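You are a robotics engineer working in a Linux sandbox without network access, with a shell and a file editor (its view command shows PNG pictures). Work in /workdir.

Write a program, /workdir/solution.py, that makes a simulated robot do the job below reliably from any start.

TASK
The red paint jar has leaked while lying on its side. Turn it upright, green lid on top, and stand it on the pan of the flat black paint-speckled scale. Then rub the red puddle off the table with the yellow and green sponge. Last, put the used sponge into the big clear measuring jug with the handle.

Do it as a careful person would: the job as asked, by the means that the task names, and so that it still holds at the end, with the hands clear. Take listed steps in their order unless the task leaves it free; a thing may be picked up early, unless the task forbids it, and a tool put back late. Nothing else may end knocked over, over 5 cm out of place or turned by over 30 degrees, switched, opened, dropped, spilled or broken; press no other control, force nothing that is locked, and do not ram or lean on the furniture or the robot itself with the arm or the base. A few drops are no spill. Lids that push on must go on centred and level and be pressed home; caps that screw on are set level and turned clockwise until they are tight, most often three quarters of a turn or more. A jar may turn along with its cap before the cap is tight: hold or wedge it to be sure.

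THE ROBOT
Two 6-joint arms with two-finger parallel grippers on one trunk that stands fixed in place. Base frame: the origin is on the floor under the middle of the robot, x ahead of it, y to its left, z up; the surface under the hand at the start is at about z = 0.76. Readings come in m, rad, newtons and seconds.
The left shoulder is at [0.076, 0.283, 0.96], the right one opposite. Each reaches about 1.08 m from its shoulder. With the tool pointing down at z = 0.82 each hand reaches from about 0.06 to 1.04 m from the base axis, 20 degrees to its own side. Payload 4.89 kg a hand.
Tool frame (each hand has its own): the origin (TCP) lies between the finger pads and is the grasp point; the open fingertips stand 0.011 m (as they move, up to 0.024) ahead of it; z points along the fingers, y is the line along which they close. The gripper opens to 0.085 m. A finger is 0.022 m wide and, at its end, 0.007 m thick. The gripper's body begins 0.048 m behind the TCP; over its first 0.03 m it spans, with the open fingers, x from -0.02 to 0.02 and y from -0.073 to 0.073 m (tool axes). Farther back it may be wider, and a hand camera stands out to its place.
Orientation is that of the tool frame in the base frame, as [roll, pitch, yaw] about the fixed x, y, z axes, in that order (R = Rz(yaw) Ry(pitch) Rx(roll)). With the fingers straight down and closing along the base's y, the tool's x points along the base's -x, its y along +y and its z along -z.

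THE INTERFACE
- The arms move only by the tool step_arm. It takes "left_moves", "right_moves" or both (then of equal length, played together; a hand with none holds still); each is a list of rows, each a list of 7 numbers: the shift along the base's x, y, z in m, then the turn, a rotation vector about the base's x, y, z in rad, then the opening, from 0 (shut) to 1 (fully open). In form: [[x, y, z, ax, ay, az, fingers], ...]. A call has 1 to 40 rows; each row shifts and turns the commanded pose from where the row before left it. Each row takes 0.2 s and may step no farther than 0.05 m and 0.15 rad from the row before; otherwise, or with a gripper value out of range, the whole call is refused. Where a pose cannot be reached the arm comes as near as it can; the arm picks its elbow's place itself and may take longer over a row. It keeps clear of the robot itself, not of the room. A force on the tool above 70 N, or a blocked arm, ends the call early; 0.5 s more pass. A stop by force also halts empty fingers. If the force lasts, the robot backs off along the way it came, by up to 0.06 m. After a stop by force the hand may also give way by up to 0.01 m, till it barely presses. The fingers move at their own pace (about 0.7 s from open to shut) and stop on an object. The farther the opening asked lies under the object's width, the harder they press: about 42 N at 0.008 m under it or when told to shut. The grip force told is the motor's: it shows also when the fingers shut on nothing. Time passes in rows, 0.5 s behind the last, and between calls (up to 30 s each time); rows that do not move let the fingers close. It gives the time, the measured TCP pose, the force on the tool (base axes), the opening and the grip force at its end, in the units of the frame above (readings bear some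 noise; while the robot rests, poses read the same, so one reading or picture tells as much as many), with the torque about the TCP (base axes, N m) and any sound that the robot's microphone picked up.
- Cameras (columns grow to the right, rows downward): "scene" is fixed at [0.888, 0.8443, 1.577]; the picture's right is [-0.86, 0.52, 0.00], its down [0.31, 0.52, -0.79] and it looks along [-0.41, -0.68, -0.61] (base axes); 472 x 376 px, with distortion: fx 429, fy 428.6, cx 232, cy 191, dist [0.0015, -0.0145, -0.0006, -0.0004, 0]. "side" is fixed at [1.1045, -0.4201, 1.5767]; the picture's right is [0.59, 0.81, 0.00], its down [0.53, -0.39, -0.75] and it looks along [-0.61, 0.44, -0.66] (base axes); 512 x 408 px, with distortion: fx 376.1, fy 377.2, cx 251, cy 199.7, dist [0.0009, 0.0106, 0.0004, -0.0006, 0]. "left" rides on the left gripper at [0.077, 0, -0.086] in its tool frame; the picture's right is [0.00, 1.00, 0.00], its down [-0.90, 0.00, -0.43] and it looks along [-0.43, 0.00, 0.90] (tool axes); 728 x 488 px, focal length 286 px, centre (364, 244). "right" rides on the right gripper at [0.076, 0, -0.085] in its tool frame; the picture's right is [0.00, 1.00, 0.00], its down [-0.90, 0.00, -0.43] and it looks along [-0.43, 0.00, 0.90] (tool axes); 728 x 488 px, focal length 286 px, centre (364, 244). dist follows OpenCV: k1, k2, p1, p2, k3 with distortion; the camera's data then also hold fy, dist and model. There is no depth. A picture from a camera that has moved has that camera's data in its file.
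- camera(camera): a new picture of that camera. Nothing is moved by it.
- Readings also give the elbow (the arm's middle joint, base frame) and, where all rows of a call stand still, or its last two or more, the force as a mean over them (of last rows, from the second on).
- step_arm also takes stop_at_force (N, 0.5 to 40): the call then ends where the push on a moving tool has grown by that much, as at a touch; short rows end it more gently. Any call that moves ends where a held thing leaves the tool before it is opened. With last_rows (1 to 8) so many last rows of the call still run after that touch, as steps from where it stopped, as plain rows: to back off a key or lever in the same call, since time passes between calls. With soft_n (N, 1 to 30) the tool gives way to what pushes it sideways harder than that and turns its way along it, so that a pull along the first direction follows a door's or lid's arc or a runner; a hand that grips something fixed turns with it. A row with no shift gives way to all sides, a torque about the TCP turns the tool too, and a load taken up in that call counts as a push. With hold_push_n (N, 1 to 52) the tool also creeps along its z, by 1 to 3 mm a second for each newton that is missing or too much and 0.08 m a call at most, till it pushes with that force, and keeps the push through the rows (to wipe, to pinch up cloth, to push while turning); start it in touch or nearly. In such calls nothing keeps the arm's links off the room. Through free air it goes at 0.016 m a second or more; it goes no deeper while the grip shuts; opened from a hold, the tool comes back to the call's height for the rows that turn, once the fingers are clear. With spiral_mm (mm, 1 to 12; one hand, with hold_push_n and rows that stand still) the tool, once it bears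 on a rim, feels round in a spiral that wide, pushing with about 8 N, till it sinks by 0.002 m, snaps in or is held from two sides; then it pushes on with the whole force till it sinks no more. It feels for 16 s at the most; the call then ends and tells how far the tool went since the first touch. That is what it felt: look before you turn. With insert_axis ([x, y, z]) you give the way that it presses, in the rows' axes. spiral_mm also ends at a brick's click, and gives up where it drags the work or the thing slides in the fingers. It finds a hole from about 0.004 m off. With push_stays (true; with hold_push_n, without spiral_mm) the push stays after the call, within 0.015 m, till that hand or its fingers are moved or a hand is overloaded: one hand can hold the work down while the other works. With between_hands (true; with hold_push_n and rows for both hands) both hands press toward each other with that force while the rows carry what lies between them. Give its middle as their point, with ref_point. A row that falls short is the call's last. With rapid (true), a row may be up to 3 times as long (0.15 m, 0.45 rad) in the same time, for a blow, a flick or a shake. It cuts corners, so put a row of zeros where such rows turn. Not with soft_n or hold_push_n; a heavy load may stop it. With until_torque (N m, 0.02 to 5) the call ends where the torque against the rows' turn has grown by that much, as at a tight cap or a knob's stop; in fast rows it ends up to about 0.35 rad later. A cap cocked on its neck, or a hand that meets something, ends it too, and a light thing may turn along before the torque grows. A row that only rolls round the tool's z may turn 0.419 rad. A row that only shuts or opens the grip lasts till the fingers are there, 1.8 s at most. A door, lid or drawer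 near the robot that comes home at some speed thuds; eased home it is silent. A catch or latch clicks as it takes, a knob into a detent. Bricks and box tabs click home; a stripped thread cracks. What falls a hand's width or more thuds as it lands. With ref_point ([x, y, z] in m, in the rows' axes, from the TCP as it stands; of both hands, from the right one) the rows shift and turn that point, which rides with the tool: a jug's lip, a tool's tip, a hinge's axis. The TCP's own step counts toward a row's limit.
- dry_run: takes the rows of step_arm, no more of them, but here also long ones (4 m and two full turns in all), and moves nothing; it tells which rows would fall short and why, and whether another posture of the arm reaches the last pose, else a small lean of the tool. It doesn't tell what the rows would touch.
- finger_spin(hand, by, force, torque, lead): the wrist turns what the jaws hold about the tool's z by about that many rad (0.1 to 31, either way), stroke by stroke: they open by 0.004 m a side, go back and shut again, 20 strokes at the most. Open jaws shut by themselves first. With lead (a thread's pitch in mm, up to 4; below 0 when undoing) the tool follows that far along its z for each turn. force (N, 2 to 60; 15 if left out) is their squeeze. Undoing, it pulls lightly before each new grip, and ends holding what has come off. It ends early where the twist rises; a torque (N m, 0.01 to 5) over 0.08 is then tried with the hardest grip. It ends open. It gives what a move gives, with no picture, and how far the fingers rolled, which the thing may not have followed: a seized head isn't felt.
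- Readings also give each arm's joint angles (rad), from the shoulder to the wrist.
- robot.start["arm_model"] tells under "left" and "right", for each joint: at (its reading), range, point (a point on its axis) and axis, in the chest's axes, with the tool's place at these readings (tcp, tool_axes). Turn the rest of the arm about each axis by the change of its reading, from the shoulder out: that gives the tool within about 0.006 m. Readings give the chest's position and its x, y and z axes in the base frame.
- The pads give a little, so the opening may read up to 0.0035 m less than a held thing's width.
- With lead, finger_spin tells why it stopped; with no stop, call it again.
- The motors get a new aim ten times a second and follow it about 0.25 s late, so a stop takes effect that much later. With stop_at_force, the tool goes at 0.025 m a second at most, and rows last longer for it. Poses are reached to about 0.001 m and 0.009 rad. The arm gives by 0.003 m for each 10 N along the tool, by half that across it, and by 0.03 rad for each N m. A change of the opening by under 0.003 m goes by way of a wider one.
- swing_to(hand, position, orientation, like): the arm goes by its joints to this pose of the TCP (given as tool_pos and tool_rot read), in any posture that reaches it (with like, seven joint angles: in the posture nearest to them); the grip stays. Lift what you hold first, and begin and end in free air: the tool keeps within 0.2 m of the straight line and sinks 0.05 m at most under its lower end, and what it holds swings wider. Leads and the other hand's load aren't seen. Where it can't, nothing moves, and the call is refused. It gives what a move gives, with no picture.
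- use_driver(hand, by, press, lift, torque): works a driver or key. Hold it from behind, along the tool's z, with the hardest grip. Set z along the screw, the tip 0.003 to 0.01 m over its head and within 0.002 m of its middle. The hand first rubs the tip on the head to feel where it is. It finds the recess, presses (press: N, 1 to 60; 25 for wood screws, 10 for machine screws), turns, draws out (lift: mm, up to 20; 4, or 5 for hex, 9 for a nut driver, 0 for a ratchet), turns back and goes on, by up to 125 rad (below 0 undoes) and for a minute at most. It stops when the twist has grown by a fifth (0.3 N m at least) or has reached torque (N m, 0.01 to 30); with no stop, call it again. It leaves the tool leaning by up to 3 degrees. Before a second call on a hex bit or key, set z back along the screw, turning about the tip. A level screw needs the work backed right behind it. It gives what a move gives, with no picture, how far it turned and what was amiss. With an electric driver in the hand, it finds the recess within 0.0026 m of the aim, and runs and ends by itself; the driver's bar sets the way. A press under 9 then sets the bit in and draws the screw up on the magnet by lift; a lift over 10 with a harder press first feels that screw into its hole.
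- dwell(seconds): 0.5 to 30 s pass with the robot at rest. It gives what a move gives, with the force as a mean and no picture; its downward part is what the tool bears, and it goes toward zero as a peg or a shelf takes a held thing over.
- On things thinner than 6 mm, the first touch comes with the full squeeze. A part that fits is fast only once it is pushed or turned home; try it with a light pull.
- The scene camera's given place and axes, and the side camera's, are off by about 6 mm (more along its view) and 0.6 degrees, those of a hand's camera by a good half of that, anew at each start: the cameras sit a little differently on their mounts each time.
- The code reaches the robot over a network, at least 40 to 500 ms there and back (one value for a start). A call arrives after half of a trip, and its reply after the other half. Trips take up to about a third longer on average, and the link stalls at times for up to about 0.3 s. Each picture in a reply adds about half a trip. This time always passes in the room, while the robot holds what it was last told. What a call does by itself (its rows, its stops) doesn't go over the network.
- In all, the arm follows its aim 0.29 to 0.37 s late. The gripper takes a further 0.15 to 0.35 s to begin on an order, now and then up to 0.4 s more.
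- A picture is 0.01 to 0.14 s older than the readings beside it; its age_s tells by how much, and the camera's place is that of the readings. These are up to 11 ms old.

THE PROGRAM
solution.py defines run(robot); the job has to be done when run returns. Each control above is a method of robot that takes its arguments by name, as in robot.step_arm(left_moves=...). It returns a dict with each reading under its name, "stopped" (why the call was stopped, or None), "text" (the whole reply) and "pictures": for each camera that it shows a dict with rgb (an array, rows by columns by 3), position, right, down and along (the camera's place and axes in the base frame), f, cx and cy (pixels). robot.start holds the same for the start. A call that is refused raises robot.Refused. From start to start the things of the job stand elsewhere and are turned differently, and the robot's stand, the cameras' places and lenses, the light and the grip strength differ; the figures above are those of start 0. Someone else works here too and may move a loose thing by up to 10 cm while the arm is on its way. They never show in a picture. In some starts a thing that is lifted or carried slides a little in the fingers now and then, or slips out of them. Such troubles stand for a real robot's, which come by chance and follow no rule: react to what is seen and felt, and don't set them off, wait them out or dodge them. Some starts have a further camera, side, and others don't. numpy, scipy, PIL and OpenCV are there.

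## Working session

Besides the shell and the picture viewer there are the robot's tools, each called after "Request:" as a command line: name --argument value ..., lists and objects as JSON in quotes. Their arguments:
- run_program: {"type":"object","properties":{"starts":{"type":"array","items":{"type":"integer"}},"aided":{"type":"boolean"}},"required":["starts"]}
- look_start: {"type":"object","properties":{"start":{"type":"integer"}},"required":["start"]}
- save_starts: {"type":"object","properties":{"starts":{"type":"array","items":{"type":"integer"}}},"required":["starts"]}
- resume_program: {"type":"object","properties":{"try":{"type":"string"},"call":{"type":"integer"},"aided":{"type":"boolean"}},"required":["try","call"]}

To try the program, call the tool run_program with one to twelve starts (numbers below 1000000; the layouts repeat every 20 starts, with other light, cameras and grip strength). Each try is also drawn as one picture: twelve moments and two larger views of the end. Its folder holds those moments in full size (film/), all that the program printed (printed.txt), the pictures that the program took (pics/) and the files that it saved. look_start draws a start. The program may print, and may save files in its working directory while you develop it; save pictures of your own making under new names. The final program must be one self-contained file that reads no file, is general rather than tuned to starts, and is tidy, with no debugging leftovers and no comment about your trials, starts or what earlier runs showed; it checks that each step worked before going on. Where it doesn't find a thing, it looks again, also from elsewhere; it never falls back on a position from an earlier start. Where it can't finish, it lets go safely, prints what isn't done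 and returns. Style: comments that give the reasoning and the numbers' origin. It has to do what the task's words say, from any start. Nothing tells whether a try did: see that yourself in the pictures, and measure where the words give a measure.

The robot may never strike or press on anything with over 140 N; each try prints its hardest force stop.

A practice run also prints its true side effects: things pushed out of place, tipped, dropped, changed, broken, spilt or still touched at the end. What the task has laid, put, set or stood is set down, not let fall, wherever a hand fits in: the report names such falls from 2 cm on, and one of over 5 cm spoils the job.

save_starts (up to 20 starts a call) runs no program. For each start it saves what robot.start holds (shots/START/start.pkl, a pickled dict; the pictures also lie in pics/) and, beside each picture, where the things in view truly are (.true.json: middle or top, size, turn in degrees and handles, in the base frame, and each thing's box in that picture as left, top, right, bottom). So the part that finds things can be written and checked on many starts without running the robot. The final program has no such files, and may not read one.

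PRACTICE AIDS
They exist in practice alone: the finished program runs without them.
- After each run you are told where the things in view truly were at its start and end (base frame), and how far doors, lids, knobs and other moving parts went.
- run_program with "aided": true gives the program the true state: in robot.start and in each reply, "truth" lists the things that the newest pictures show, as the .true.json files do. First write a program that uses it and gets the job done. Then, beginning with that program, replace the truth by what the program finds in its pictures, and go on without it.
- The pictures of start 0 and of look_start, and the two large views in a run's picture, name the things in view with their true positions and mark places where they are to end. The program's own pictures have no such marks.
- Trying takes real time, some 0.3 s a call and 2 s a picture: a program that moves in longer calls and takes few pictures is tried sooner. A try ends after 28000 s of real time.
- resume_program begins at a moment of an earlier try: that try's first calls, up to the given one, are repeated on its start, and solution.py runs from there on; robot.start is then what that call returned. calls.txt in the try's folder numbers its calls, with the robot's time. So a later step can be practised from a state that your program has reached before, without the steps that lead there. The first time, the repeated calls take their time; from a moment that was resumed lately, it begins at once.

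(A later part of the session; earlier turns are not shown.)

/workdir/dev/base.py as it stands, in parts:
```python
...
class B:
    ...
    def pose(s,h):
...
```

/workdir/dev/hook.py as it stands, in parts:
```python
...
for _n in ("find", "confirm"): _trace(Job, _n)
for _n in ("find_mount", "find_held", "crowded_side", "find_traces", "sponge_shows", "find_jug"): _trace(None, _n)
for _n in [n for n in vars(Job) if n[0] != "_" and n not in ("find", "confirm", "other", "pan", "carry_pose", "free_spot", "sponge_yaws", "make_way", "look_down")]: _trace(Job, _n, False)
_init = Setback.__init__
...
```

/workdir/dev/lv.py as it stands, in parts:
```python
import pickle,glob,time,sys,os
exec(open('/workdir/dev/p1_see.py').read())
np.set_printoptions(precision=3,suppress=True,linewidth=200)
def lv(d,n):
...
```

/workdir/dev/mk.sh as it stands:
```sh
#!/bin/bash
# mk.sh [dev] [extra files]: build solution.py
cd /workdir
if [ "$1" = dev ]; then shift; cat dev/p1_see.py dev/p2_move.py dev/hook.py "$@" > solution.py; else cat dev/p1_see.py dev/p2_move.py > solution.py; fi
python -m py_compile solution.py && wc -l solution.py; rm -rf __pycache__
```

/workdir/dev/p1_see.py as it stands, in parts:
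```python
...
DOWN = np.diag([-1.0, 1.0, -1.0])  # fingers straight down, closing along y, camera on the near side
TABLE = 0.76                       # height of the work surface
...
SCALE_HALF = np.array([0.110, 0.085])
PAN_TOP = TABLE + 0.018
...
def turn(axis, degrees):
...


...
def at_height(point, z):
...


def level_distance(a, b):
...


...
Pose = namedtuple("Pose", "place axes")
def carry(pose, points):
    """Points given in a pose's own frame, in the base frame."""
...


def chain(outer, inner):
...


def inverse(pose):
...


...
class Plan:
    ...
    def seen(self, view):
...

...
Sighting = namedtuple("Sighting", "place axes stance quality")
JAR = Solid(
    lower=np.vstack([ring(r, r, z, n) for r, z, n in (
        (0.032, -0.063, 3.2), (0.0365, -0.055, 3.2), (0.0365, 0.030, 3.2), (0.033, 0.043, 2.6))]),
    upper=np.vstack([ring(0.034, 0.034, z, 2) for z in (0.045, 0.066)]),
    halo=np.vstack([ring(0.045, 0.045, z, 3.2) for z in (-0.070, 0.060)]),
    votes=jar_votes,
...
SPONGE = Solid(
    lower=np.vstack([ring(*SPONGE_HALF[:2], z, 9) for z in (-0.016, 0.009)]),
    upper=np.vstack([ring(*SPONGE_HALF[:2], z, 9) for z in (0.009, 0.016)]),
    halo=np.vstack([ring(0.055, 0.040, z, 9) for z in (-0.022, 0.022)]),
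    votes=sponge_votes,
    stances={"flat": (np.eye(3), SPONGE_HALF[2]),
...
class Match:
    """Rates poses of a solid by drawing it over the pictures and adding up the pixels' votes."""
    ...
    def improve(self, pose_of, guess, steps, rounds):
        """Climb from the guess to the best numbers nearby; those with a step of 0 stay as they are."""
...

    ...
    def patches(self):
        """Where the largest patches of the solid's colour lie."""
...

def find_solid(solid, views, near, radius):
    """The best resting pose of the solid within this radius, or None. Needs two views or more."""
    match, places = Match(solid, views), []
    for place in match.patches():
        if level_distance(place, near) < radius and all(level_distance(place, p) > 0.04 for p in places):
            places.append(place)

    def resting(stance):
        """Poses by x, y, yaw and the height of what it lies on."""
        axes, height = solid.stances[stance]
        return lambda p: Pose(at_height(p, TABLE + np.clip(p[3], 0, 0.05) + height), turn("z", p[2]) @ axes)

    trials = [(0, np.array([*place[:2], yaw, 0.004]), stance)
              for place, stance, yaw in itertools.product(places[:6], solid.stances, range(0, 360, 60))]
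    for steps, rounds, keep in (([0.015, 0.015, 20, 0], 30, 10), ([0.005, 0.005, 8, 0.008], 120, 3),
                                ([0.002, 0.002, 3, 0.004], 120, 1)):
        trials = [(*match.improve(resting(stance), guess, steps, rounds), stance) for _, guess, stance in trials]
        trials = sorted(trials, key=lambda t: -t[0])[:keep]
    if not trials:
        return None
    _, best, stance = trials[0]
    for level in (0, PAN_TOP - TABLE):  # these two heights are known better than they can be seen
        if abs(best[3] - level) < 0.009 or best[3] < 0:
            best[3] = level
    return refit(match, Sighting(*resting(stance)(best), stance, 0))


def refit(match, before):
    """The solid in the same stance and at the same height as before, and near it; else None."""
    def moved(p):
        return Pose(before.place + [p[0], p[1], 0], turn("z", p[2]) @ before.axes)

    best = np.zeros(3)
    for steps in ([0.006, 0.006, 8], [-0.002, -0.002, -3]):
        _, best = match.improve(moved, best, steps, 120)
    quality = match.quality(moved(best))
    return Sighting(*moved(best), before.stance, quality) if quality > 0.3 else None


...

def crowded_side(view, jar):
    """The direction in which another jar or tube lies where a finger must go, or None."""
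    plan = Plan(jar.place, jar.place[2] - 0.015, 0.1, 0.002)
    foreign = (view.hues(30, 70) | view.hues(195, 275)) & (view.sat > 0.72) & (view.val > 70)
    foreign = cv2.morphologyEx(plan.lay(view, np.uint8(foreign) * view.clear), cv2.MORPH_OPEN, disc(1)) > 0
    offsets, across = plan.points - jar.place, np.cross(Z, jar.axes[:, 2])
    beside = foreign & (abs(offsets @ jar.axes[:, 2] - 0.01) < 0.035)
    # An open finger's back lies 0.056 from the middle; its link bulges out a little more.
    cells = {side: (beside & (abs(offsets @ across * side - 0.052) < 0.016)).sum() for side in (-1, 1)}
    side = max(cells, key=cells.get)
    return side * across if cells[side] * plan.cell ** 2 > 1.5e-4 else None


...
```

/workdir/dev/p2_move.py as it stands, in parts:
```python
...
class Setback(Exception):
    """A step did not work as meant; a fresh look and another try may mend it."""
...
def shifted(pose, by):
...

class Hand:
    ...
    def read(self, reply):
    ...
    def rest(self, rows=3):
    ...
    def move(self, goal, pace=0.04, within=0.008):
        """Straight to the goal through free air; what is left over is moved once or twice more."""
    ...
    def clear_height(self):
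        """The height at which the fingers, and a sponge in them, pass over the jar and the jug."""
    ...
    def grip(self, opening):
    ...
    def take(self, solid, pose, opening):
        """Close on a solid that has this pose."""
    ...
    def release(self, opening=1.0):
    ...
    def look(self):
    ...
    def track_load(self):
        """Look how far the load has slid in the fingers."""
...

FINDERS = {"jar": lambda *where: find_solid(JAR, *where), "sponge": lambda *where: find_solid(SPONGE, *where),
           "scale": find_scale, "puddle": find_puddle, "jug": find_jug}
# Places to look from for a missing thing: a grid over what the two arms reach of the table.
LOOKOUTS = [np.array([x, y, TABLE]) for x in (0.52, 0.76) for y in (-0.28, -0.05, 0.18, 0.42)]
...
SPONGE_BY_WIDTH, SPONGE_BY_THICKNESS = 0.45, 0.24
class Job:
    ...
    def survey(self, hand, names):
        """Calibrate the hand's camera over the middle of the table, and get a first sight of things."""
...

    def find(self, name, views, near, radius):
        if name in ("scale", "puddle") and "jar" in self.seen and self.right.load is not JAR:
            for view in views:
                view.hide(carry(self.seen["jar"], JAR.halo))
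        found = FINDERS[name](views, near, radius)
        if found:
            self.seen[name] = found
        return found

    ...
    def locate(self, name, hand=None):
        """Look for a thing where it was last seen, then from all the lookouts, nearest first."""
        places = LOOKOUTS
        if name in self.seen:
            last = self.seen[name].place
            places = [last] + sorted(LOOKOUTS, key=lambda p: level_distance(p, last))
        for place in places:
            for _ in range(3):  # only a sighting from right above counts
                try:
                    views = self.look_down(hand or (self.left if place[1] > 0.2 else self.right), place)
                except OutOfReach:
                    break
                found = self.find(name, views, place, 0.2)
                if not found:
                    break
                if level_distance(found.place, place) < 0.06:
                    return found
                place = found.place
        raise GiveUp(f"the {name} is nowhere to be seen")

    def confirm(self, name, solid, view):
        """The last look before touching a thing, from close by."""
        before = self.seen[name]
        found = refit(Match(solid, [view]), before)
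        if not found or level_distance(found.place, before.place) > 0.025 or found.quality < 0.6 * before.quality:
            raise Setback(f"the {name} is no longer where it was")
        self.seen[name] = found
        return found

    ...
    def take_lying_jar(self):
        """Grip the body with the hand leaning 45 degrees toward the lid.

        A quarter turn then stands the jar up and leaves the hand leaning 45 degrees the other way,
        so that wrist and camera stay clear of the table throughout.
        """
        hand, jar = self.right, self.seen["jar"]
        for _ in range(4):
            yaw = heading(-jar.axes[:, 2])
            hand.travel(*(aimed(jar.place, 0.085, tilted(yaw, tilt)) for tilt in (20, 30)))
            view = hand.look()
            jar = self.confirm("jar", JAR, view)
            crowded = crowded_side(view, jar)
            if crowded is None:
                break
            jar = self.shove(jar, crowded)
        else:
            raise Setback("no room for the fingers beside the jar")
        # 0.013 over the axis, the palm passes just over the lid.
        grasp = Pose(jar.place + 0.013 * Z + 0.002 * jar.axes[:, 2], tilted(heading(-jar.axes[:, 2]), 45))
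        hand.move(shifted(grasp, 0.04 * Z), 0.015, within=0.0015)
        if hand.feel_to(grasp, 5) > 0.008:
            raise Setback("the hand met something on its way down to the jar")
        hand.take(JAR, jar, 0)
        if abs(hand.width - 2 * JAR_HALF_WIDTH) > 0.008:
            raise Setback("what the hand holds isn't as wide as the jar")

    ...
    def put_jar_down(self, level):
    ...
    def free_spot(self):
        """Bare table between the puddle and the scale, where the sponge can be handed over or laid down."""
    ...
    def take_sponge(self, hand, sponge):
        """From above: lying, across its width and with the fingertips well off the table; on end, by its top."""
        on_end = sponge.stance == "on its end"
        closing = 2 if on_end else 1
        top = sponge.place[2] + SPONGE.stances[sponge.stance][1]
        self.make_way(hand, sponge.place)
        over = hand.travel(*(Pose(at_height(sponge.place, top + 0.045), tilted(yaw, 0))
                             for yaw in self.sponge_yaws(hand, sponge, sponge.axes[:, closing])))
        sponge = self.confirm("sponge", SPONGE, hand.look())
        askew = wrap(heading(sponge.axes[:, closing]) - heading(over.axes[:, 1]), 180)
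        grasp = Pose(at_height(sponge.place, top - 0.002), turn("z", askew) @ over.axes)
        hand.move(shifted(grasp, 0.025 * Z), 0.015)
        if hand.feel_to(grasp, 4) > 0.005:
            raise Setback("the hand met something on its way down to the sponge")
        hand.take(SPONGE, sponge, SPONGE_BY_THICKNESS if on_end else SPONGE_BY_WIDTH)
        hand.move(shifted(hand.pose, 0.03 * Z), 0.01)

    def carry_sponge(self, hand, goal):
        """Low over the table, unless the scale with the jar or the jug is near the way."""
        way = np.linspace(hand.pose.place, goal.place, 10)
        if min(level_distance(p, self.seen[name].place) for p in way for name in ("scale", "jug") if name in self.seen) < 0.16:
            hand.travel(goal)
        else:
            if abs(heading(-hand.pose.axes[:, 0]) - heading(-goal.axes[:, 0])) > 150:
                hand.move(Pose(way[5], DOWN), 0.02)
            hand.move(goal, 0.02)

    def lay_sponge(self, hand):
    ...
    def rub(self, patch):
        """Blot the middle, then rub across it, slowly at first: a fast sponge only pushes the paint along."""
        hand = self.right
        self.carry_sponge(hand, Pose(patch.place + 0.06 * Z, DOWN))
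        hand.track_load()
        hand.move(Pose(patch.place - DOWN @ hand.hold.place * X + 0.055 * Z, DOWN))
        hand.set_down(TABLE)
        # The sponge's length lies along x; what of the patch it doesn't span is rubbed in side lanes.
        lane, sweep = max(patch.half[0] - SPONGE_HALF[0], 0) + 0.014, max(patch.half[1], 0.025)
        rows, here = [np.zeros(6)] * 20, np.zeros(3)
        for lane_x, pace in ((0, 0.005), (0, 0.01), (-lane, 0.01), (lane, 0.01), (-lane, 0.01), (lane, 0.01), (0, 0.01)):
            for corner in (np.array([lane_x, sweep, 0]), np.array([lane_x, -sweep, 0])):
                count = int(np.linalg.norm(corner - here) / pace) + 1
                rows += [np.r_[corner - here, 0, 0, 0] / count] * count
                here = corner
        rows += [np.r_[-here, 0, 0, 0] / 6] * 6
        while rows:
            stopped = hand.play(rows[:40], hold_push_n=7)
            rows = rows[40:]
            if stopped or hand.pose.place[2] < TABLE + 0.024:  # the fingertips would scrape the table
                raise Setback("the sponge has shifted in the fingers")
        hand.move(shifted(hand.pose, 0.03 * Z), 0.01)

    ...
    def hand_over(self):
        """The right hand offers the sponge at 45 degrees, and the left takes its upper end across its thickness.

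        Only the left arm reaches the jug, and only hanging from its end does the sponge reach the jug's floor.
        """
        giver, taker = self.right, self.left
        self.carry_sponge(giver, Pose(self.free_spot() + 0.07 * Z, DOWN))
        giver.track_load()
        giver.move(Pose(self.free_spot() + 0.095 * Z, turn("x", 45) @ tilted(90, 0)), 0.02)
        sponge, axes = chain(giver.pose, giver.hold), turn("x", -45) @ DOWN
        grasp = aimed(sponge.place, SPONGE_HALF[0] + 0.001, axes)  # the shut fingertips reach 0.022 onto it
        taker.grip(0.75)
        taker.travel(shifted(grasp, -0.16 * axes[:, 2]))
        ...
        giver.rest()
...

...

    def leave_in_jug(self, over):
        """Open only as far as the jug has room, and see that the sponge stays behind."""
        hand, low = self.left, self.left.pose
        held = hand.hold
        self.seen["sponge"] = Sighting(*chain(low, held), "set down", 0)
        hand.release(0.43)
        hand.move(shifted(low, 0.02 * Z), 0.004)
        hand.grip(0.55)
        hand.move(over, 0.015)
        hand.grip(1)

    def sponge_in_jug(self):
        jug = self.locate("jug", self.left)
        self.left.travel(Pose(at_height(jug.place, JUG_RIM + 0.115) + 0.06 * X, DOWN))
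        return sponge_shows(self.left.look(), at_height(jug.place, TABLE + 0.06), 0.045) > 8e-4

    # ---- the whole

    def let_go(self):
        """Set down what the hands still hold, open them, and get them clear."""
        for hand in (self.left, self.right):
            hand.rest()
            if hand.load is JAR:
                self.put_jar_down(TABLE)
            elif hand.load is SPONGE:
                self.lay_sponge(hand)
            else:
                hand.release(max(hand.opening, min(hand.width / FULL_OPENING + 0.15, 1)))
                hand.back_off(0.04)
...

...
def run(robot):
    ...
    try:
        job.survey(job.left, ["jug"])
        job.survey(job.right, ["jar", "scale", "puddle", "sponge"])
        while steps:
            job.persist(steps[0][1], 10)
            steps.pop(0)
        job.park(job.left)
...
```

```bash
cd /workdir && python - <<'E'
p=open('dev/p1_see.py').read()
old=p[p.index('def find_solid('):p.index('def refit(')]
new='''def find_solid(solid, views, near, radius, level_at):
    """The best resting pose of the solid within this radius, or None.

    level_at gives the height of what lies under a place, which is known better than it can be seen.
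    """
    match, places = Match(solid, views), []
    for place in match.patches():
        if level_distance(place, near) < radius and all(level_distance(place, p) > 0.04 for p in places):
            places.append(place)

    def resting(stance):
        """Poses by x, y and yaw."""
        axes, height = solid.stances[stance]
        return lambda p: Pose(at_height(p, level_at(p[:2]) + height), turn("z", p[2]) @ axes)

    trials = [(0, np.array([*place[:2], yaw]), stance)
              for place, stance, yaw in itertools.product(places[:6], solid.stances, range(0, 360, 60))]
    for steps, rounds, keep in (([0.015, 0.015, 20], 30, 10), ([0.005, 0.005, 8], 100, 1)):
        trials = [(*match.improve(resting(stance), guess, steps, rounds), stance) for _, guess, stance in trials]
        trials = sorted(trials, key=lambda t: -t[0])[:keep]
    if not trials:
        return None
    _, best, stance = trials[0]
    return refit(match, Sighting(*resting(stance)(best), stance, 0))


'''
p=p.replace(old,new)
p=p.replace('''def crowded_side(''','''def sunk_by(solid, view, pose):
    """How far the solid now lies under this pose; the search starts halfway to a drop of 0.04."""
    _, shift = Match(solid, [view]).improve(lambda p: Pose(pose.place + p, pose.axes), -0.02 * Z, [0.008] * 3, 150)
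    return -shift[2]


def crowded_side(''')
open('dev/p1_see.py','w').write(p)

p=open('dev/p2_move.py').read()
p=p.replace('''FINDERS = {"jar": lambda *where: find_solid(JAR, *where), "sponge": lambda *where: find_solid(SPONGE, *where),
           "scale": find_scale, "puddle": find_puddle, "jug": find_jug}
''','''SOLIDS = {"jar": JAR, "sponge": SPONGE}
FINDERS = {"scale": find_scale, "puddle": find_puddle, "jug": find_jug}
''')
old=p[p.index('        found = FINDERS[name](views, near, radius)'):p.index('        if found:\n            self.seen[name] = found')]
p=p.replace(old,'''        if name in SOLIDS:
            found = find_solid(SOLIDS[name], views, near, radius, self.level_at)
        else:
            found = FINDERS[name](views, near, radius)
''')
p=p.replace('''    def find(self, name, views, near, radius):''','''    def level_at(self, place):
        """The height of what lies under this place: the scale's top or the table."""
        scale = self.seen.get("scale")
        on_scale = scale and (abs(carry(inverse(scale), at_height(place, PAN_TOP))[:2]) < SCALE_HALF).all()
        return PAN_TOP if on_scale else TABLE

    def find(self, name, views, near, radius):''')
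old=p[p.index('        places = LOOKOUTS\n'):p.index('        for place in places:\n            for _ in range(3):')]
p=p.replace(old,'''        last = self.seen[name].place if name in self.seen else (hand or self.right).pose.place
        places = [last] * (name in self.seen) + sorted(LOOKOUTS, key=lambda p: level_distance(p, last))
''')
p=p.replace('''    def confirm(self, name, solid, view):''','''    def confirm(self, name, view):''').replace('refit(Match(solid, [view]), before)','refit(Match(SOLIDS[name], [view]), before)')
p=p.replace('self.confirm("jar", JAR, ','self.confirm("jar", ').replace('self.confirm("sponge", SPONGE, ','self.confirm("sponge", ')
p=p.replace('''        job.survey(job.left, ["jug"])
        job.survey(job.right, ["jar", "scale", "puddle", "sponge"])
''','''        job.survey(job.left, ["jug"])
        if "jug" not in job.seen:
            job.locate("jug", job.left)
        job.survey(job.right, ["scale", "jar", "puddle", "sponge"])
''')
# let_go
p=p.replace('''            hand.rest()
            if hand.load is JAR:
                self.put_jar_down(TABLE)
            elif hand.load is SPONGE:
                self.lay_sponge(hand)
            else:
''','''            if hand.load is JAR:
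                self.put_jar_down(self.level_at(chain(hand.pose, hand.hold).place))
            elif hand.load is SPONGE:
                self.lay_sponge(hand)
            elif hand.opening < 1 or hand.pose.place[2] < hand.clear_height():
''')
# sponge hold check
p=p.replace('''    def carry_sponge(self, hand, goal):''','''    def check_sponge(self):
        """Freshly taken, its middle sits 0.02 ahead of the right TCP; much farther, and the pads hold only its edge."""
        hand = self.right
        hand.track_load()
        if abs(hand.hold.place[0]) > 0.015 or not 0.008 < hand.hold.place[2] < 0.032:
            raise Setback("the sponge has slid in the fingers")

    def carry_sponge(self, hand, goal):''')
p=p.replace('''        self.carry_sponge(hand, Pose(patch.place + 0.06 * Z, DOWN))
        hand.track_load()
''','''        self.carry_sponge(hand, Pose(patch.place + 0.06 * Z, DOWN))
        self.check_sponge()
''').replace('''        self.carry_sponge(giver, Pose(self.free_spot() + 0.07 * Z, DOWN))
        giver.track_load()
''','''        self.carry_sponge(giver, Pose(self.free_spot() + 0.07 * Z, DOWN))
        self.check_sponge()
''')
old=p[p.index('    def leave_in_jug('):p.index('    def sponge_in_jug(')]
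new='''    def leave_in_jug(self, over):
        """Open only as far as the jug has room, and see that the sponge stays behind.

        Soft foam may cling to a finger; lifted out like that, it would fall from a height.
        """
        hand, low = self.left, self.left.pose
        self.seen["sponge"] = Sighting(*chain(low, hand.hold), "set down", 0)
        for _ in range(3):
            hand.release(0.43)
            hand.move(shifted(low, 0.02 * Z), 0.004)
            hand.grip(0.55)
            if sunk_by(SPONGE, hand.look(), chain(hand.pose, hand.hold)) > 0.012:
                hand.move(over, 0.015)
                return hand.grip(1)
            hand.grip(SPONGE_BY_THICKNESS)
            hand.move(low, 0.004)
        hand.take(SPONGE, chain(hand.pose, hand.hold), SPONGE_BY_THICKNESS)
        hand.move(over, 0.015)
        raise Setback("the sponge clings to the fingers")

'''
p=p.replace(old,new)
open('dev/p2_move.py','w').write(p)
p=open('dev/hook.py').read()
p=p.replace('"sponge_shows", "find_jug")','"sponge_shows", "find_jug", "sunk_by")').replace('"make_way", "look_down")','"make_way", "look_down", "level_at")')
open('dev/hook.py','w').write(p)
E
bash dev/mk.sh dev
python - <<'E'
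exec(open('/workdir/dev/lv.py').read())
import re
for s in (0,2,12,13):
    d=f'runs/013_start{s}';t=open(d+'/trace.txt').read();m=re.search(r'\d held \[(.*?)\] \[(.*?)\]',t)
    hold=Pose(np.array(m[1].split(),float),np.array(m[2].split(),float).reshape(3,3));ns=re.findall(r'look v(\d+)',t[m.start():])[:4]
    print(s,[round(sunk_by(SPONGE,lv(d,n),chain(lv(d,n).tool,hold)),3) for n in ns])
d='runs/013_start0';vs=[lv(d,n) for n in (24,25,26)]
t=time.time();s=find_solid(SPONGE,vs[:2],np.array([.52,-.085,.76]),.2,lambda p:TABLE);print(s.place,s.quality,time.time()-t)
E
```

```text
1258 solution.py
0 [np.float64(0.006), np.float64(0.03), np.float64(0.043), np.float64(0.043)]
2 [np.float64(0.012), np.float64(0.031), np.float64(0.049), np.float64(0.047)]
12 [np.float64(0.002), np.float64(0.019), np.float64(0.037), np.float64(0.037)]
13 [np.float64(0.018), np.float64(0.03), np.float64(0.047), np.float64(0.047)]
[ 0.521 -0.085  0.776] 0.7691698500470215 0.5377118587493896
```

```bash
cd /workdir && python - <<'E'
p=open('dev/p2_move.py').read()
p=p.replace('''        for _ in range(3):
            hand.release(0.43)
            hand.move(shifted(low, 0.02 * Z), 0.004)
            hand.grip(0.55)
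            if sunk_by(SPONGE, hand.look(), chain(hand.pose, hand.hold)) > 0.012:
''','''        held = sunk_by(SPONGE, hand.look(), chain(low, hand.hold))
        for _ in range(3):
            hand.release(0.43)
            hand.move(shifted(low, 0.025 * Z), 0.005)
            hand.grip(0.55)
            if sunk_by(SPONGE, hand.look(), chain(hand.pose, hand.hold)) > held + 0.012:
''')
open('dev/p2_move.py','w').write(p)
E
bash dev/mk.sh dev
cat > dev/ev.sh <<'E'
#!/bin/bash
# ev.sh RUN : events per start
for d in $(ls -d /workdir/runs/$1_start* | sort -V); do echo "== $(basename $d)"; grep -n "SETBACK\|Traceback\|Error\|None$\|{'s\?ound\|heard" $d/trace.txt | grep -v "TRUTH\|crowded_side None\|find_traces None" | cut -c1-160 | head -${2:-8}; done
E
chmod +x dev/ev.sh
```

```text
1259 solution.py
```

Request:
run_program --starts '[14,15,16,17,18,19,21,23,24,25,26,27]' --aided true

```text
start 14: the program ran to its end; ended at 623 s after 432 calls; force stops 0; side effects: jar red was dropped, not set down; red paint jar was let fall 12 cm into its place; picture: runs/014_start14/film.png
truly, at the start (base frame, m): red paint jar middle [0.863, -0.139, 0.796], turned 90.0 degrees; paint scale pan top [0.618, 0.05, 0.778], turned -90.0 degrees; sponge middle [0.609, -0.137, 0.776]; measuring jug middle [0.54, 0.324, 0.832], turned -3.0 degrees
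truly, at the end (base frame, m): red paint jar middle [0.768, -0.329, 0.823], turned 20.0 degrees; paint scale pan top [0.618, 0.05, 0.778], turned -90.0 degrees; sponge middle [0.609, -0.137, 0.776]; measuring jug middle [0.54, 0.324, 0.832], turned -3.0 degrees; paint jar lid middle [0.768, -0.329, 0.878], turned 20.0 degrees; paint jar lid middle [0.809, -0.061, 0.796], turned 90.0 degrees; blue paint jar middle [0.864, -0.061, 0.796], turned 90.0 degrees; paint scale middle [0.6, 0.05, 0.769], turned -90.0 degrees; paint jar lid middle [0.81, 0.015, 0.796], turned 90.0 degrees; lamp adapter middle [0.774, -0.542, 0.782], turned 90.0 degrees; narrow flat brush middle [0.746, 0.498, 0.865], turned -40.0 degrees; yellow paint jar middle [0.865, 0.015, 0.796], turned 90.0 degrees; paint scale tare button middle [0.514, -0.005, 0.779], slid to -0.0 (shut 0.0, open 0.002); magenta paint tube middle [0.852, 0.265, 0.777], turned -92.0 degrees; ochre paint tube middle [0.866, 0.183, 0.773], turned -92.0 degrees; lemon paint tube middle [0.851, 0.111, 0.773], turned -91.0 degrees
truly, parts that move: paint scale tare button slides from 0 (shut) to 2 (open) mm: -0 at the start, -0 to -0 on the way, -0 at the end; magenta tube lid turns from 0 (shut) to 150 (open) degrees: 0 at the start, 0 to 0 on the way, 0 at the end; ochre tube lid turns from 0 (shut) to 150 (open) degrees: -0 at the start, -0 to -0 on the way, -0 at the end; lemon tube lid turns from 0 (shut) to 150 (open) degrees: -0 at the start, -0 to -0 on the way, -0 at the end; clamp lamp key slides from 0 (shut) to 2 (open) mm: -0 at the start, -0 to -0 on the way, -0 at the end
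Trying again: the right arm was stopped: stopped in row 16 (right hand): the arm was blocked; the commanded pose is now the measured one.
While letting go: the right arm was stopped: stopped in row 3 (right hand): the arm was blocked (forearm on something outside); the commanded pose is now the measured one.
Trying again: the jar is no longer where it was.
Trying again: the jar is no longer where it was.
Trying again: the jar is no longer where it was.
Trying again: the jar is no longer where it was.
Trying again: the jar is no longer where it was.
Trying again: the jar is no longer where it was.
Trying again: the jar is no longer where it was.
Trying again: the jar is no longer where it was.
Trying again: the jar is no longer where it was.
Not done: stand the jar on the scale, rub the puddle off, put the sponge into the jug (too many tries failed).

start 15: the program ran to its end; ended at 336 s after 178 calls; force stops 0; side effects: none; picture: runs/014_start15/film.png
truly, at the start (base frame, m): red paint jar middle [0.863, -0.089, 0.796], turned 90.0 degrees; paint scale pan top [0.618, 0.1, 0.778], turned -90.0 degrees; sponge middle [0.519, -0.142, 0.776]; measuring jug middle [0.542, 0.516, 0.832], turned 169.0 degrees; narrow flat brush middle [0.746, 0.548, 0.865], turned -40.0 degrees; paint scale middle [0.6, 0.1, 0.769], turned -90.0 degrees; wide flat brush middle [0.755, 0.597, 0.865], turned -160.0 degrees; detail brush middle [0.794, 0.565, 0.865], turned 80.0 degrees; paint scale tare button middle [0.514, 0.045, 0.779], slid to -0.0 (shut 0.0, open 0.002)
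truly, at the end (base frame, m): red paint jar middle [0.619, 0.098, 0.841], turned 20.0 degrees; paint scale pan top [0.618, 0.1, 0.778], turned -90.0 degrees; sponge middle [0.557, 0.514, 0.811]; measuring jug middle [0.542, 0.516, 0.832], turned 169.0 degrees; narrow flat brush middle [0.746, 0.548, 0.865], turned -40.0 degrees; wide flat brush middle [0.755, 0.597, 0.865], turned -160.0 degrees; paint jar lid middle [0.619, 0.098, 0.896], turned 20.0 degrees; detail brush middle [0.794, 0.565, 0.865], turned 80.0 degrees
truly, parts that move: paint scale tare button slides from 0 (shut) to 2 (open) mm: -0 at the start, -0 to -0 on the way, -0 at the end; lemon tube lid turns from 0 (shut) to 150 (open) degrees: -0 at the start, -0 to -0 on the way, -0 at the end; ochre tube lid turns from 0 (shut) to 150 (open) degrees: -0 at the start, -0 to -0 on the way, -0 at the end; magenta tube lid turns from 0 (shut) to 150 (open) degrees: 0 at the start, 0 to 0 on the way, 0 at the end; pouring medium pump slides from 0 (shut) to 13 (open) mm: -0 at the start, -0 to -0 on the way, -0 at the end; clamp lamp key slides from 0 (shut) to 2 (open) mm: -0 at the start, -0 to -0 on the way, -0 at the end
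Done: the jar stands on the scale, the puddle is gone and the sponge is in the jug.

start 16: the program ran to its end; ended at 447 s after 360 calls; force stops 0; side effects: tube lemon was pushed out of place; picture: runs/014_start16/film.png
truly, at the start (base frame, m): red paint jar middle [0.813, -0.089, 0.796], turned 90.0 degrees; paint scale pan top [0.568, 0.1, 0.778], turned -90.0 degrees; sponge middle [0.524, -0.08, 0.776]; measuring jug middle [0.436, 0.406, 0.832], turned 65.0 degrees; paint scale middle [0.55, 0.1, 0.769], turned -90.0 degrees
truly, at the end (base frame, m): red paint jar middle [0.567, 0.099, 0.841], turned 20.0 degrees; paint scale pan top [0.568, 0.1, 0.778], turned -90.0 degrees; sponge middle [0.559, -0.163, 0.786]; measuring jug middle [0.436, 0.406, 0.832], turned 65.0 degrees; paint jar lid middle [0.76, 0.065, 0.796], turned 90.0 degrees; paint jar lid middle [0.567, 0.099, 0.896], turned 20.0 degrees; yellow paint jar middle [0.815, 0.065, 0.796], turned 90.0 degrees; paint jar lid middle [0.759, -0.011, 0.796], turned 90.0 degrees; blue paint jar middle [0.814, -0.011, 0.796], turned 90.0 degrees; ochre paint tube middle [0.816, 0.233, 0.773], turned -92.0 degrees; ochre tube lid middle [0.893, 0.23, 0.783], turned to -0.0 degrees (shut 0.0, open 150.0); magenta paint tube middle [0.802, 0.315, 0.777], turned -92.0 degrees; magenta tube lid middle [0.9, 0.311, 0.79], turned to 0.0 degrees (shut 0.0, open 150.0); paint scale middle [0.55, 0.1, 0.769], turned -90.0 degrees; narrow flat brush middle [0.696, 0.548, 0.865], turned -40.0 degrees; lemon tube lid middle [0.674, -0.159, 0.778], turned to -0.0 degrees (shut 0.0, open 150.0)
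truly, parts that move: lemon tube lid turns from 0 (shut) to 150 (open) degrees: -0 at the start, -0 to -0 on the way, -0 at the end; ochre tube lid turns from 0 (shut) to 150 (open) degrees: -0 at the start, -0 to -0 on the way, -0 at the end; paint scale tare button slides from 0 (shut) to 2 (open) mm: -0 at the start, -0 to -0 on the way, -0 at the end; magenta tube lid turns from 0 (shut) to 150 (open) degrees: 0 at the start, 0 to 0 on the way, 0 at the end; clamp lamp key slides from 0 (shut) to 2 (open) mm: -0 at the start, -0 to -0 on the way, -0 at the end
Trying again: the sponge has slid in the fingers.
Trying again: the sponge is no longer where it was.
Not done: rub the puddle off, put the sponge into the jug (the sponge is nowhere to be seen).

start 17: the program ran to its end; ended at 354 s after 177 calls; force stops 0; side effects: none; picture: runs/014_start17/film.png
truly, at the start (base frame, m): red paint jar middle [0.813, -0.089, 0.796], turned 90.0 degrees; paint scale pan top [0.568, 0.1, 0.778], turned -90.0 degrees; sponge middle [0.432, -0.327, 0.776]; measuring jug middle [0.462, 0.487, 0.832], turned 162.0 degrees; paint scale middle [0.55, 0.1, 0.769], turned -90.0 degrees; paint scale tare button middle [0.464, 0.045, 0.779], slid to -0.0 (shut 0.0, open 0.002); paint jar lid middle [0.757, -0.089, 0.796], turned 90.0 degrees
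truly, at the end (base frame, m): red paint jar middle [0.569, 0.096, 0.841], turned 20.0 degrees; paint scale pan top [0.568, 0.1, 0.778], turned -90.0 degrees; sponge middle [0.474, 0.481, 0.811]; measuring jug middle [0.462, 0.487, 0.832], turned 162.0 degrees; narrow flat brush middle [0.696, 0.548, 0.865], turned -40.0 degrees; wide flat brush middle [0.705, 0.597, 0.865], turned -160.0 degrees; detail brush middle [0.744, 0.565, 0.865], turned 80.0 degrees; paint jar lid middle [0.569, 0.096, 0.896], turned 20.0 degrees; brush pot middle [0.715, 0.57, 0.807], turned 90.0 degrees
truly, parts that move: paint scale tare button slides from 0 (shut) to 2 (open) mm: -0 at the start, -0 to -0 on the way, -0 at the end; lemon tube lid turns from 0 (shut) to 150 (open) degrees: -0 at the start, -0 to -0 on the way, -0 at the end; ochre tube lid turns from 0 (shut) to 150 (open) degrees: -0 at the start, -0 to -0 on the way, -0 at the end; magenta tube lid turns from 0 (shut) to 150 (open) degrees: 0 at the start, 0 to 0 on the way, 0 at the end; clamp lamp key slides from 0 (shut) to 2 (open) mm: -0 at the start, -0 to -0 on the way, -0 at the end
Done: the jar stands on the scale, the puddle is gone and the sponge is in the jug.

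start 18: the program ran to its end; ended at 417 s after 329 calls; force stops 0; side effects: jar blue was pushed out of place; tube ochre was pushed out of place; jar yellow was pushed out of place; tube lemon was pushed out of place; tube ochre was dropped, not set down; picture: runs/014_start18/film.png
truly, at the start (base frame, m): red paint jar middle [0.813, -0.139, 0.796], turned 90.0 degrees; paint scale pan top [0.568, 0.05, 0.778], turned -90.0 degrees; sponge middle [0.422, -0.238, 0.776]; measuring jug middle [0.513, 0.486, 0.832], turned 136.0 degrees
truly, at the end (base frame, m): red paint jar middle [0.569, 0.046, 0.841], turned 20.0 degrees; paint scale pan top [0.568, 0.05, 0.778], turned -90.0 degrees; sponge middle [0.422, -0.238, 0.776]; measuring jug middle [0.513, 0.486, 0.832], turned 136.0 degrees; yellow paint jar middle [0.771, -0.217, 0.796], turned 152.0 degrees; paint jar lid middle [0.745, -0.266, 0.796], turned 152.0 degrees; detail brush middle [0.744, 0.515, 0.865], turned 80.0 degrees; blue paint jar middle [0.838, -0.257, 0.796], turned 144.0 degrees; narrow flat brush middle [0.696, 0.498, 0.865], turned -40.0 degrees; wide flat brush middle [0.705, 0.547, 0.865], turned -160.0 degrees; ochre tube lid middle [0.651, -0.219, 0.783], turned to -0.0 degrees (shut 0.0, open 150.0); paint jar lid middle [0.805, -0.302, 0.796], turned 144.0 degrees; ochre paint tube middle [0.574, -0.216, 0.773], turned -93.0 degrees; brush water pot middle [0.85, 0.515, 0.807], turned 90.0 degrees; paint jar lid middle [0.569, 0.046, 0.896], turned 20.0 degrees; brush pot middle [0.715, 0.52, 0.807], turned 90.0 degrees
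truly, parts that move: magenta tube lid turns from 0 (shut) to 150 (open) degrees: 0 at the start, 0 to 0 on the way, 0 at the end; ochre tube lid turns from 0 (shut) to 150 (open) degrees: -0 at the start, -0 to -0 on the way, -0 at the end; lemon tube lid turns from 0 (shut) to 150 (open) degrees: -0 at the start, -0 to -0 on the way, -0 at the end; paint scale tare button slides from 0 (shut) to 2 (open) mm: -0 at the start, -0 to -0 on the way, -0 at the end; clamp lamp key slides from 0 (shut) to 2 (open) mm: -0 at the start, -0 to -0 on the way, -0 at the end
Trying again: the right hand lost what it held.
Trying again: the left hand lost what it held.
Trying again: the left hand lost what it held.
Trying again: the left hand lost what it held.
Trying again: the left hand lost what it held.
Trying again: the sponge is no longer where it was.
Trying again: the sponge is no longer where it was.
Trying again: the sponge is no longer where it was.
Trying again: the sponge is no longer where it was.
Trying again: the hand met something on its way down to the sponge.
Not done: rub the puddle off, put the sponge into the jug (too many tries failed).

start 19: the program ran to its end; ended at 353 s after 218 calls; force stops 0; side effects: none; picture: runs/014_start19/film.png
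truly, at the start (base frame, m): red paint jar middle [0.863, -0.089, 0.796], turned 90.0 degrees; paint scale pan top [0.618, 0.1, 0.778], turned -90.0 degrees; sponge middle [0.47, -0.22, 0.776]; measuring jug middle [0.571, 0.32, 0.832], turned -45.0 degrees; paint scale middle [0.6, 0.1, 0.769], turned -90.0 degrees; paint scale tare button middle [0.514, 0.045, 0.779], slid to -0.0 (shut 0.0, open 0.002)
truly, at the end (base frame, m): red paint jar middle [0.611, 0.101, 0.841], turned 21.0 degrees; paint scale pan top [0.618, 0.1, 0.778], turned -90.0 degrees; sponge middle [0.564, 0.319, 0.811]; measuring jug middle [0.571, 0.32, 0.832], turned -45.0 degrees; narrow flat brush middle [0.746, 0.548, 0.865], turned -40.0 degrees; wide flat brush middle [0.755, 0.597, 0.865], turned -160.0 degrees; paint jar lid middle [0.611, 0.101, 0.896], turned 21.0 degrees; detail brush middle [0.794, 0.565, 0.865], turned 80.0 degrees
truly, parts that move: paint scale tare button slides from 0 (shut) to 2 (open) mm: -0 at the start, -0 to -0 on the way, -0 at the end; lemon tube lid turns from 0 (shut) to 150 (open) degrees: -0 at the start, -0 to -0 on the way, -0 at the end; ochre tube lid turns from 0 (shut) to 150 (open) degrees: -0 at the start, -0 to -0 on the way, -0 at the end; magenta tube lid turns from 0 (shut) to 150 (open) degrees: 0 at the start, 0 to 0 on the way, 0 at the end; clamp lamp key slides from 0 (shut) to 2 (open) mm: -0 at the start, -0 to -0 on the way, -0 at the end
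Trying again: the scale doesn't stay in one place.
Done: the jar stands on the scale, the puddle is gone and the sponge is in the jug.

start 21: the program ran to its end; ended at 503 s after 258 calls; force stops 0; side effects: none; picture: runs/014_start21/film.png
truly, at the start (base frame, m): red paint jar middle [0.863, -0.089, 0.796], turned 90.0 degrees; paint scale pan top [0.618, 0.1, 0.778], turned -90.0 degrees; sponge middle [0.523, -0.152, 0.776]; measuring jug middle [0.615, 0.383, 0.832], turned -14.0 degrees; paint scale middle [0.6, 0.1, 0.769], turned -90.0 degrees; paint scale tare button middle [0.514, 0.045, 0.779], slid to -0.0 (shut 0.0, open 0.002)
truly, at the end (base frame, m): red paint jar middle [0.615, 0.097, 0.841], turned 21.0 degrees; paint scale pan top [0.618, 0.1, 0.778], turned -90.0 degrees; sponge middle [0.611, 0.38, 0.811]; measuring jug middle [0.615, 0.383, 0.832], turned -14.0 degrees; narrow flat brush middle [0.746, 0.548, 0.865], turned -40.0 degrees; wide flat brush middle [0.755, 0.597, 0.865], turned -160.0 degrees; paint jar lid middle [0.615, 0.097, 0.896], turned 21.0 degrees; detail brush middle [0.794, 0.565, 0.865], turned 80.0 degrees
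truly, parts that move: paint scale tare button slides from 0 (shut) to 2 (open) mm: -0 at the start, -0 to -0 on the way, -0 at the end; lemon tube lid turns from 0 (shut) to 150 (open) degrees: -0 at the start, -0 to -0 on the way, -0 at the end; ochre tube lid turns from 0 (shut) to 150 (open) degrees: -0 at the start, -0 to -0 on the way, -0 at the end; magenta tube lid turns from 0 (shut) to 150 (open) degrees: 0 at the start, 0 to 0 on the way, 0 at the end; clamp lamp key slides from 0 (shut) to 2 (open) mm: -0 at the start, -0 to -0 on the way, -0 at the end
Trying again: the scale doesn't stay in one place.
Done: the jar stands on the scale, the puddle is gone and the sponge is in the jug.

start 23: the program ran to its end; ended at 531 s after 342 calls; force stops 0; side effects: none; picture: runs/014_start23/film.png
truly, at the start (base frame, m): red paint jar middle [0.913, -0.089, 0.796], turned 90.0 degrees; paint scale pan top [0.668, 0.1, 0.778], turned -90.0 degrees; sponge middle [0.543, -0.079, 0.776]; measuring jug middle [0.55, 0.405, 0.832], turned -174.0 degrees; paint scale middle [0.65, 0.1, 0.769], turned -90.0 degrees; paint scale tare button middle [0.564, 0.045, 0.779], slid to -0.0 (shut 0.0, open 0.002)
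truly, at the end (base frame, m): red paint jar middle [0.668, 0.096, 0.841], turned 20.0 degrees; paint scale pan top [0.668, 0.1, 0.778], turned -90.0 degrees; sponge middle [0.664, -0.162, 0.776]; measuring jug middle [0.55, 0.405, 0.832], turned -174.0 degrees; paint jar lid middle [0.668, 0.096, 0.896], turned 20.0 degrees; paint scale tare button middle [0.564, 0.045, 0.779], slid to -0.0 (shut 0.0, open 0.002); paint jar lid middle [0.859, -0.011, 0.796], turned 90.0 degrees; paint scale middle [0.65, 0.1, 0.769], turned -90.0 degrees; paint jar lid middle [0.86, 0.065, 0.796], turned 90.0 degrees; blue paint jar middle [0.914, -0.011, 0.796], turned 90.0 degrees; yellow paint jar middle [0.915, 0.065, 0.796], turned 90.0 degrees; lamp adapter middle [0.824, -0.492, 0.782], turned 90.0 degrees; narrow flat brush middle [0.796, 0.548, 0.865], turned -40.0 degrees; wide flat brush middle [0.805, 0.597, 0.865], turned -160.0 degrees
truly, parts that move: paint scale tare button slides from 0 (shut) to 2 (open) mm: -0 at the start, -0 to -0 on the way, -0 at the end; lemon tube lid turns from 0 (shut) to 150 (open) degrees: -0 at the start, -0 to -0 on the way, -0 at the end; ochre tube lid turns from 0 (shut) to 150 (open) degrees: -0 at the start, -0 to -0 on the way, -0 at the end; magenta tube lid turns from 0 (shut) to 150 (open) degrees: 0 at the start, 0 to 0 on the way, 0 at the end; clamp lamp key slides from 0 (shut) to 2 (open) mm: -0 at the start, -0 to -0 on the way, -0 at the end
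Trying again: the sponge has slid in the fingers.
Trying again: the sponge has slid in the fingers.
Trying again: the sponge has slid in the fingers.
Trying again: the sponge has slid in the fingers.
Trying again: the sponge has slid in the fingers.
Trying again: the sponge has slid in the fingers.
Trying again: the sponge has slid in the fingers.
Trying again: the sponge has slid in the fingers.
Trying again: the sponge has slid in the fingers.
Trying again: the sponge has slid in the fingers.
Not done: rub the puddle off, put the sponge into the jug (too many tries failed).

start 24: the program ran to its end; ended at 337 s after 214 calls; force stops 0; side effects: none; picture: runs/014_start24/film.png
truly, at the start (base frame, m): red paint jar middle [0.863, -0.089, 0.796], turned 90.0 degrees; paint scale pan top [0.618, 0.1, 0.778], turned -90.0 degrees; sponge middle [0.499, -0.144, 0.776]; measuring jug middle [0.582, 0.372, 0.832], turned 38.0 degrees; lamp adapter middle [0.774, -0.492, 0.782], turned 90.0 degrees; paint jar lid middle [0.807, -0.089, 0.796], turned 90.0 degrees; paint scale middle [0.6, 0.1, 0.769], turned -90.0 degrees
truly, at the end (base frame, m): red paint jar middle [0.617, 0.09, 0.841], turned 20.0 degrees; paint scale pan top [0.618, 0.1, 0.778], turned -90.0 degrees; sponge middle [0.568, 0.351, 0.811]; measuring jug middle [0.582, 0.372, 0.832], turned 38.0 degrees; narrow flat brush middle [0.746, 0.548, 0.865], turned -40.0 degrees; wide flat brush middle [0.755, 0.597, 0.865], turned -160.0 degrees; paint jar lid middle [0.617, 0.09, 0.896], turned 20.0 degrees; detail brush middle [0.794, 0.565, 0.865], turned 80.0 degrees
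truly, parts that move: paint scale tare button slides from 0 (shut) to 2 (open) mm: -0 at the start, -0 to -0 on the way, -0 at the end; lemon tube lid turns from 0 (shut) to 150 (open) degrees: -0 at the start, -0 to -0 on the way, -0 at the end; ochre tube lid turns from 0 (shut) to 150 (open) degrees: -0 at the start, -0 to -0 on the way, -0 at the end; magenta tube lid turns from 0 (shut) to 150 (open) degrees: 0 at the start, 0 to 0 on the way, 0 at the end; clamp lamp key slides from 0 (shut) to 2 (open) mm: -0 at the start, -0 to -0 on the way, -0 at the end
Done: the jar stands on the scale, the puddle is gone and the sponge is in the jug.

start 25: the program ran to its end; ended at 859 s after 481 calls; force stops 0; side effects: none; picture: runs/014_start25/film.png
truly, at the start (base frame, m): red paint jar middle [0.863, -0.089, 0.796], turned 90.0 degrees; paint scale pan top [0.618, 0.1, 0.778], turned -90.0 degrees; sponge middle [0.48, -0.235, 0.776]; measuring jug middle [0.655, 0.361, 0.832], turned -90.0 degrees
truly, at the end (base frame, m): red paint jar middle [0.616, 0.097, 0.841], turned 26.0 degrees; paint scale pan top [0.618, 0.1, 0.778], turned -90.0 degrees; sponge middle [0.655, 0.376, 0.811]; measuring jug middle [0.655, 0.361, 0.832], turned -90.0 degrees; narrow flat brush middle [0.746, 0.548, 0.865], turned -40.0 degrees; wide flat brush middle [0.755, 0.597, 0.865], turned -160.0 degrees; paint jar lid middle [0.616, 0.097, 0.896], turned 26.0 degrees; detail brush middle [0.794, 0.565, 0.865], turned 80.0 degrees
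truly, parts that move: paint scale tare button slides from 0 (shut) to 2 (open) mm: -0 at the start, -0 to -0 on the way, -0 at the end; lemon tube lid turns from 0 (shut) to 150 (open) degrees: -0 at the start, -0 to -0 on the way, -0 at the end; ochre tube lid turns from 0 (shut) to 150 (open) degrees: -0 at the start, -0 to -0 on the way, -0 at the end; magenta tube lid turns from 0 (shut) to 150 (open) degrees: 0 at the start, 0 to 0 on the way, 0 at the end; clamp lamp key slides from 0 (shut) to 2 (open) mm: -0 at the start, -0 to -0 on the way, -0 at the end
Done: the jar stands on the scale, the puddle is gone and the sponge is in the jug.

start 26: the program ran to its end; ended at 376 s after 234 calls; force stops 0; side effects: none; picture: runs/014_start26/film.png
truly, at the start (base frame, m): red paint jar middle [0.863, -0.139, 0.796], turned 90.0 degrees; paint scale pan top [0.618, 0.05, 0.778], turned -90.0 degrees; sponge middle [0.61, -0.147, 0.776]; measuring jug middle [0.525, 0.422, 0.832], turned -81.0 degrees; paint jar lid middle [0.807, -0.139, 0.796], turned 90.0 degrees
truly, at the end (base frame, m): red paint jar middle [0.618, 0.045, 0.841], turned 19.0 degrees; paint scale pan top [0.618, 0.05, 0.778], turned -90.0 degrees; sponge middle [0.521, 0.426, 0.811]; measuring jug middle [0.525, 0.422, 0.832], turned -81.0 degrees; narrow flat brush middle [0.746, 0.498, 0.865], turned -40.0 degrees; wide flat brush middle [0.755, 0.547, 0.865], turned -160.0 degrees; detail brush middle [0.794, 0.515, 0.865], turned 80.0 degrees; brush pot middle [0.765, 0.52, 0.807], turned 90.0 degrees
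truly, parts that move: paint scale tare button slides from 0 (shut) to 2 (open) mm: -0 at the start, -0 to -0 on the way, -0 at the end; magenta tube lid turns from 0 (shut) to 150 (open) degrees: 0 at the start, 0 to 0 on the way, 0 at the end; ochre tube lid turns from 0 (shut) to 150 (open) degrees: -0 at the start, -0 to -0 on the way, -0 at the end; lemon tube lid turns from 0 (shut) to 150 (open) degrees: -0 at the start, -0 to -0 on the way, -0 at the end; clamp lamp key slides from 0 (shut) to 2 (open) mm: -0 at the start, -0 to -0 on the way, -0 at the end
Trying again: the sponge has slid in the fingers.
Trying again: the sponge is no longer where it was.
Done: the jar stands on the scale, the puddle is gone and the sponge is in the jug.

start 27: the program ran to its end; ended at 304 s after 165 calls; force stops 0; side effects: none; picture: runs/014_start27/film.png
truly, at the start (base frame, m): red paint jar middle [0.813, -0.139, 0.796], turned 90.0 degrees; paint scale pan top [0.568, 0.05, 0.778], turned -90.0 degrees; sponge middle [0.445, -0.151, 0.776]; measuring jug middle [0.577, 0.33, 0.832], turned 115.0 degrees; paint scale tare button middle [0.464, -0.005, 0.779], slid to -0.0 (shut 0.0, open 0.002); paint jar lid middle [0.757, -0.139, 0.796], turned 90.0 degrees
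truly, at the end (base frame, m): red paint jar middle [0.568, 0.05, 0.841], turned 20.0 degrees; paint scale pan top [0.568, 0.05, 0.778], turned -90.0 degrees; sponge middle [0.586, 0.318, 0.811]; measuring jug middle [0.577, 0.33, 0.832], turned 115.0 degrees; narrow flat brush middle [0.696, 0.498, 0.865], turned -40.0 degrees; wide flat brush middle [0.705, 0.547, 0.865], turned -160.0 degrees; detail brush middle [0.744, 0.515, 0.865], turned 80.0 degrees; brush pot middle [0.715, 0.52, 0.807], turned 90.0 degrees; paint jar lid middle [0.568, 0.05, 0.896], turned 20.0 degrees
truly, parts that move: paint scale tare button slides from 0 (shut) to 2 (open) mm: -0 at the start, -0 to -0 on the way, -0 at the end; magenta tube lid turns from 0 (shut) to 150 (open) degrees: 0 at the start, 0 to 0 on the way, 0 at the end; ochre tube lid turns from 0 (shut) to 150 (open) degrees: -0 at the start, -0 to -0 on the way, -0 at the end; lemon tube lid turns from 0 (shut) to 150 (open) degrees: -0 at the start, -0 to -0 on the way, -0 at the end; clamp lamp key slides from 0 (shut) to 2 (open) mm: -0 at the start, -0 to -0 on the way, -0 at the end
Done: the jar stands on the scale, the puddle is gone and the sponge is in the jug.
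```

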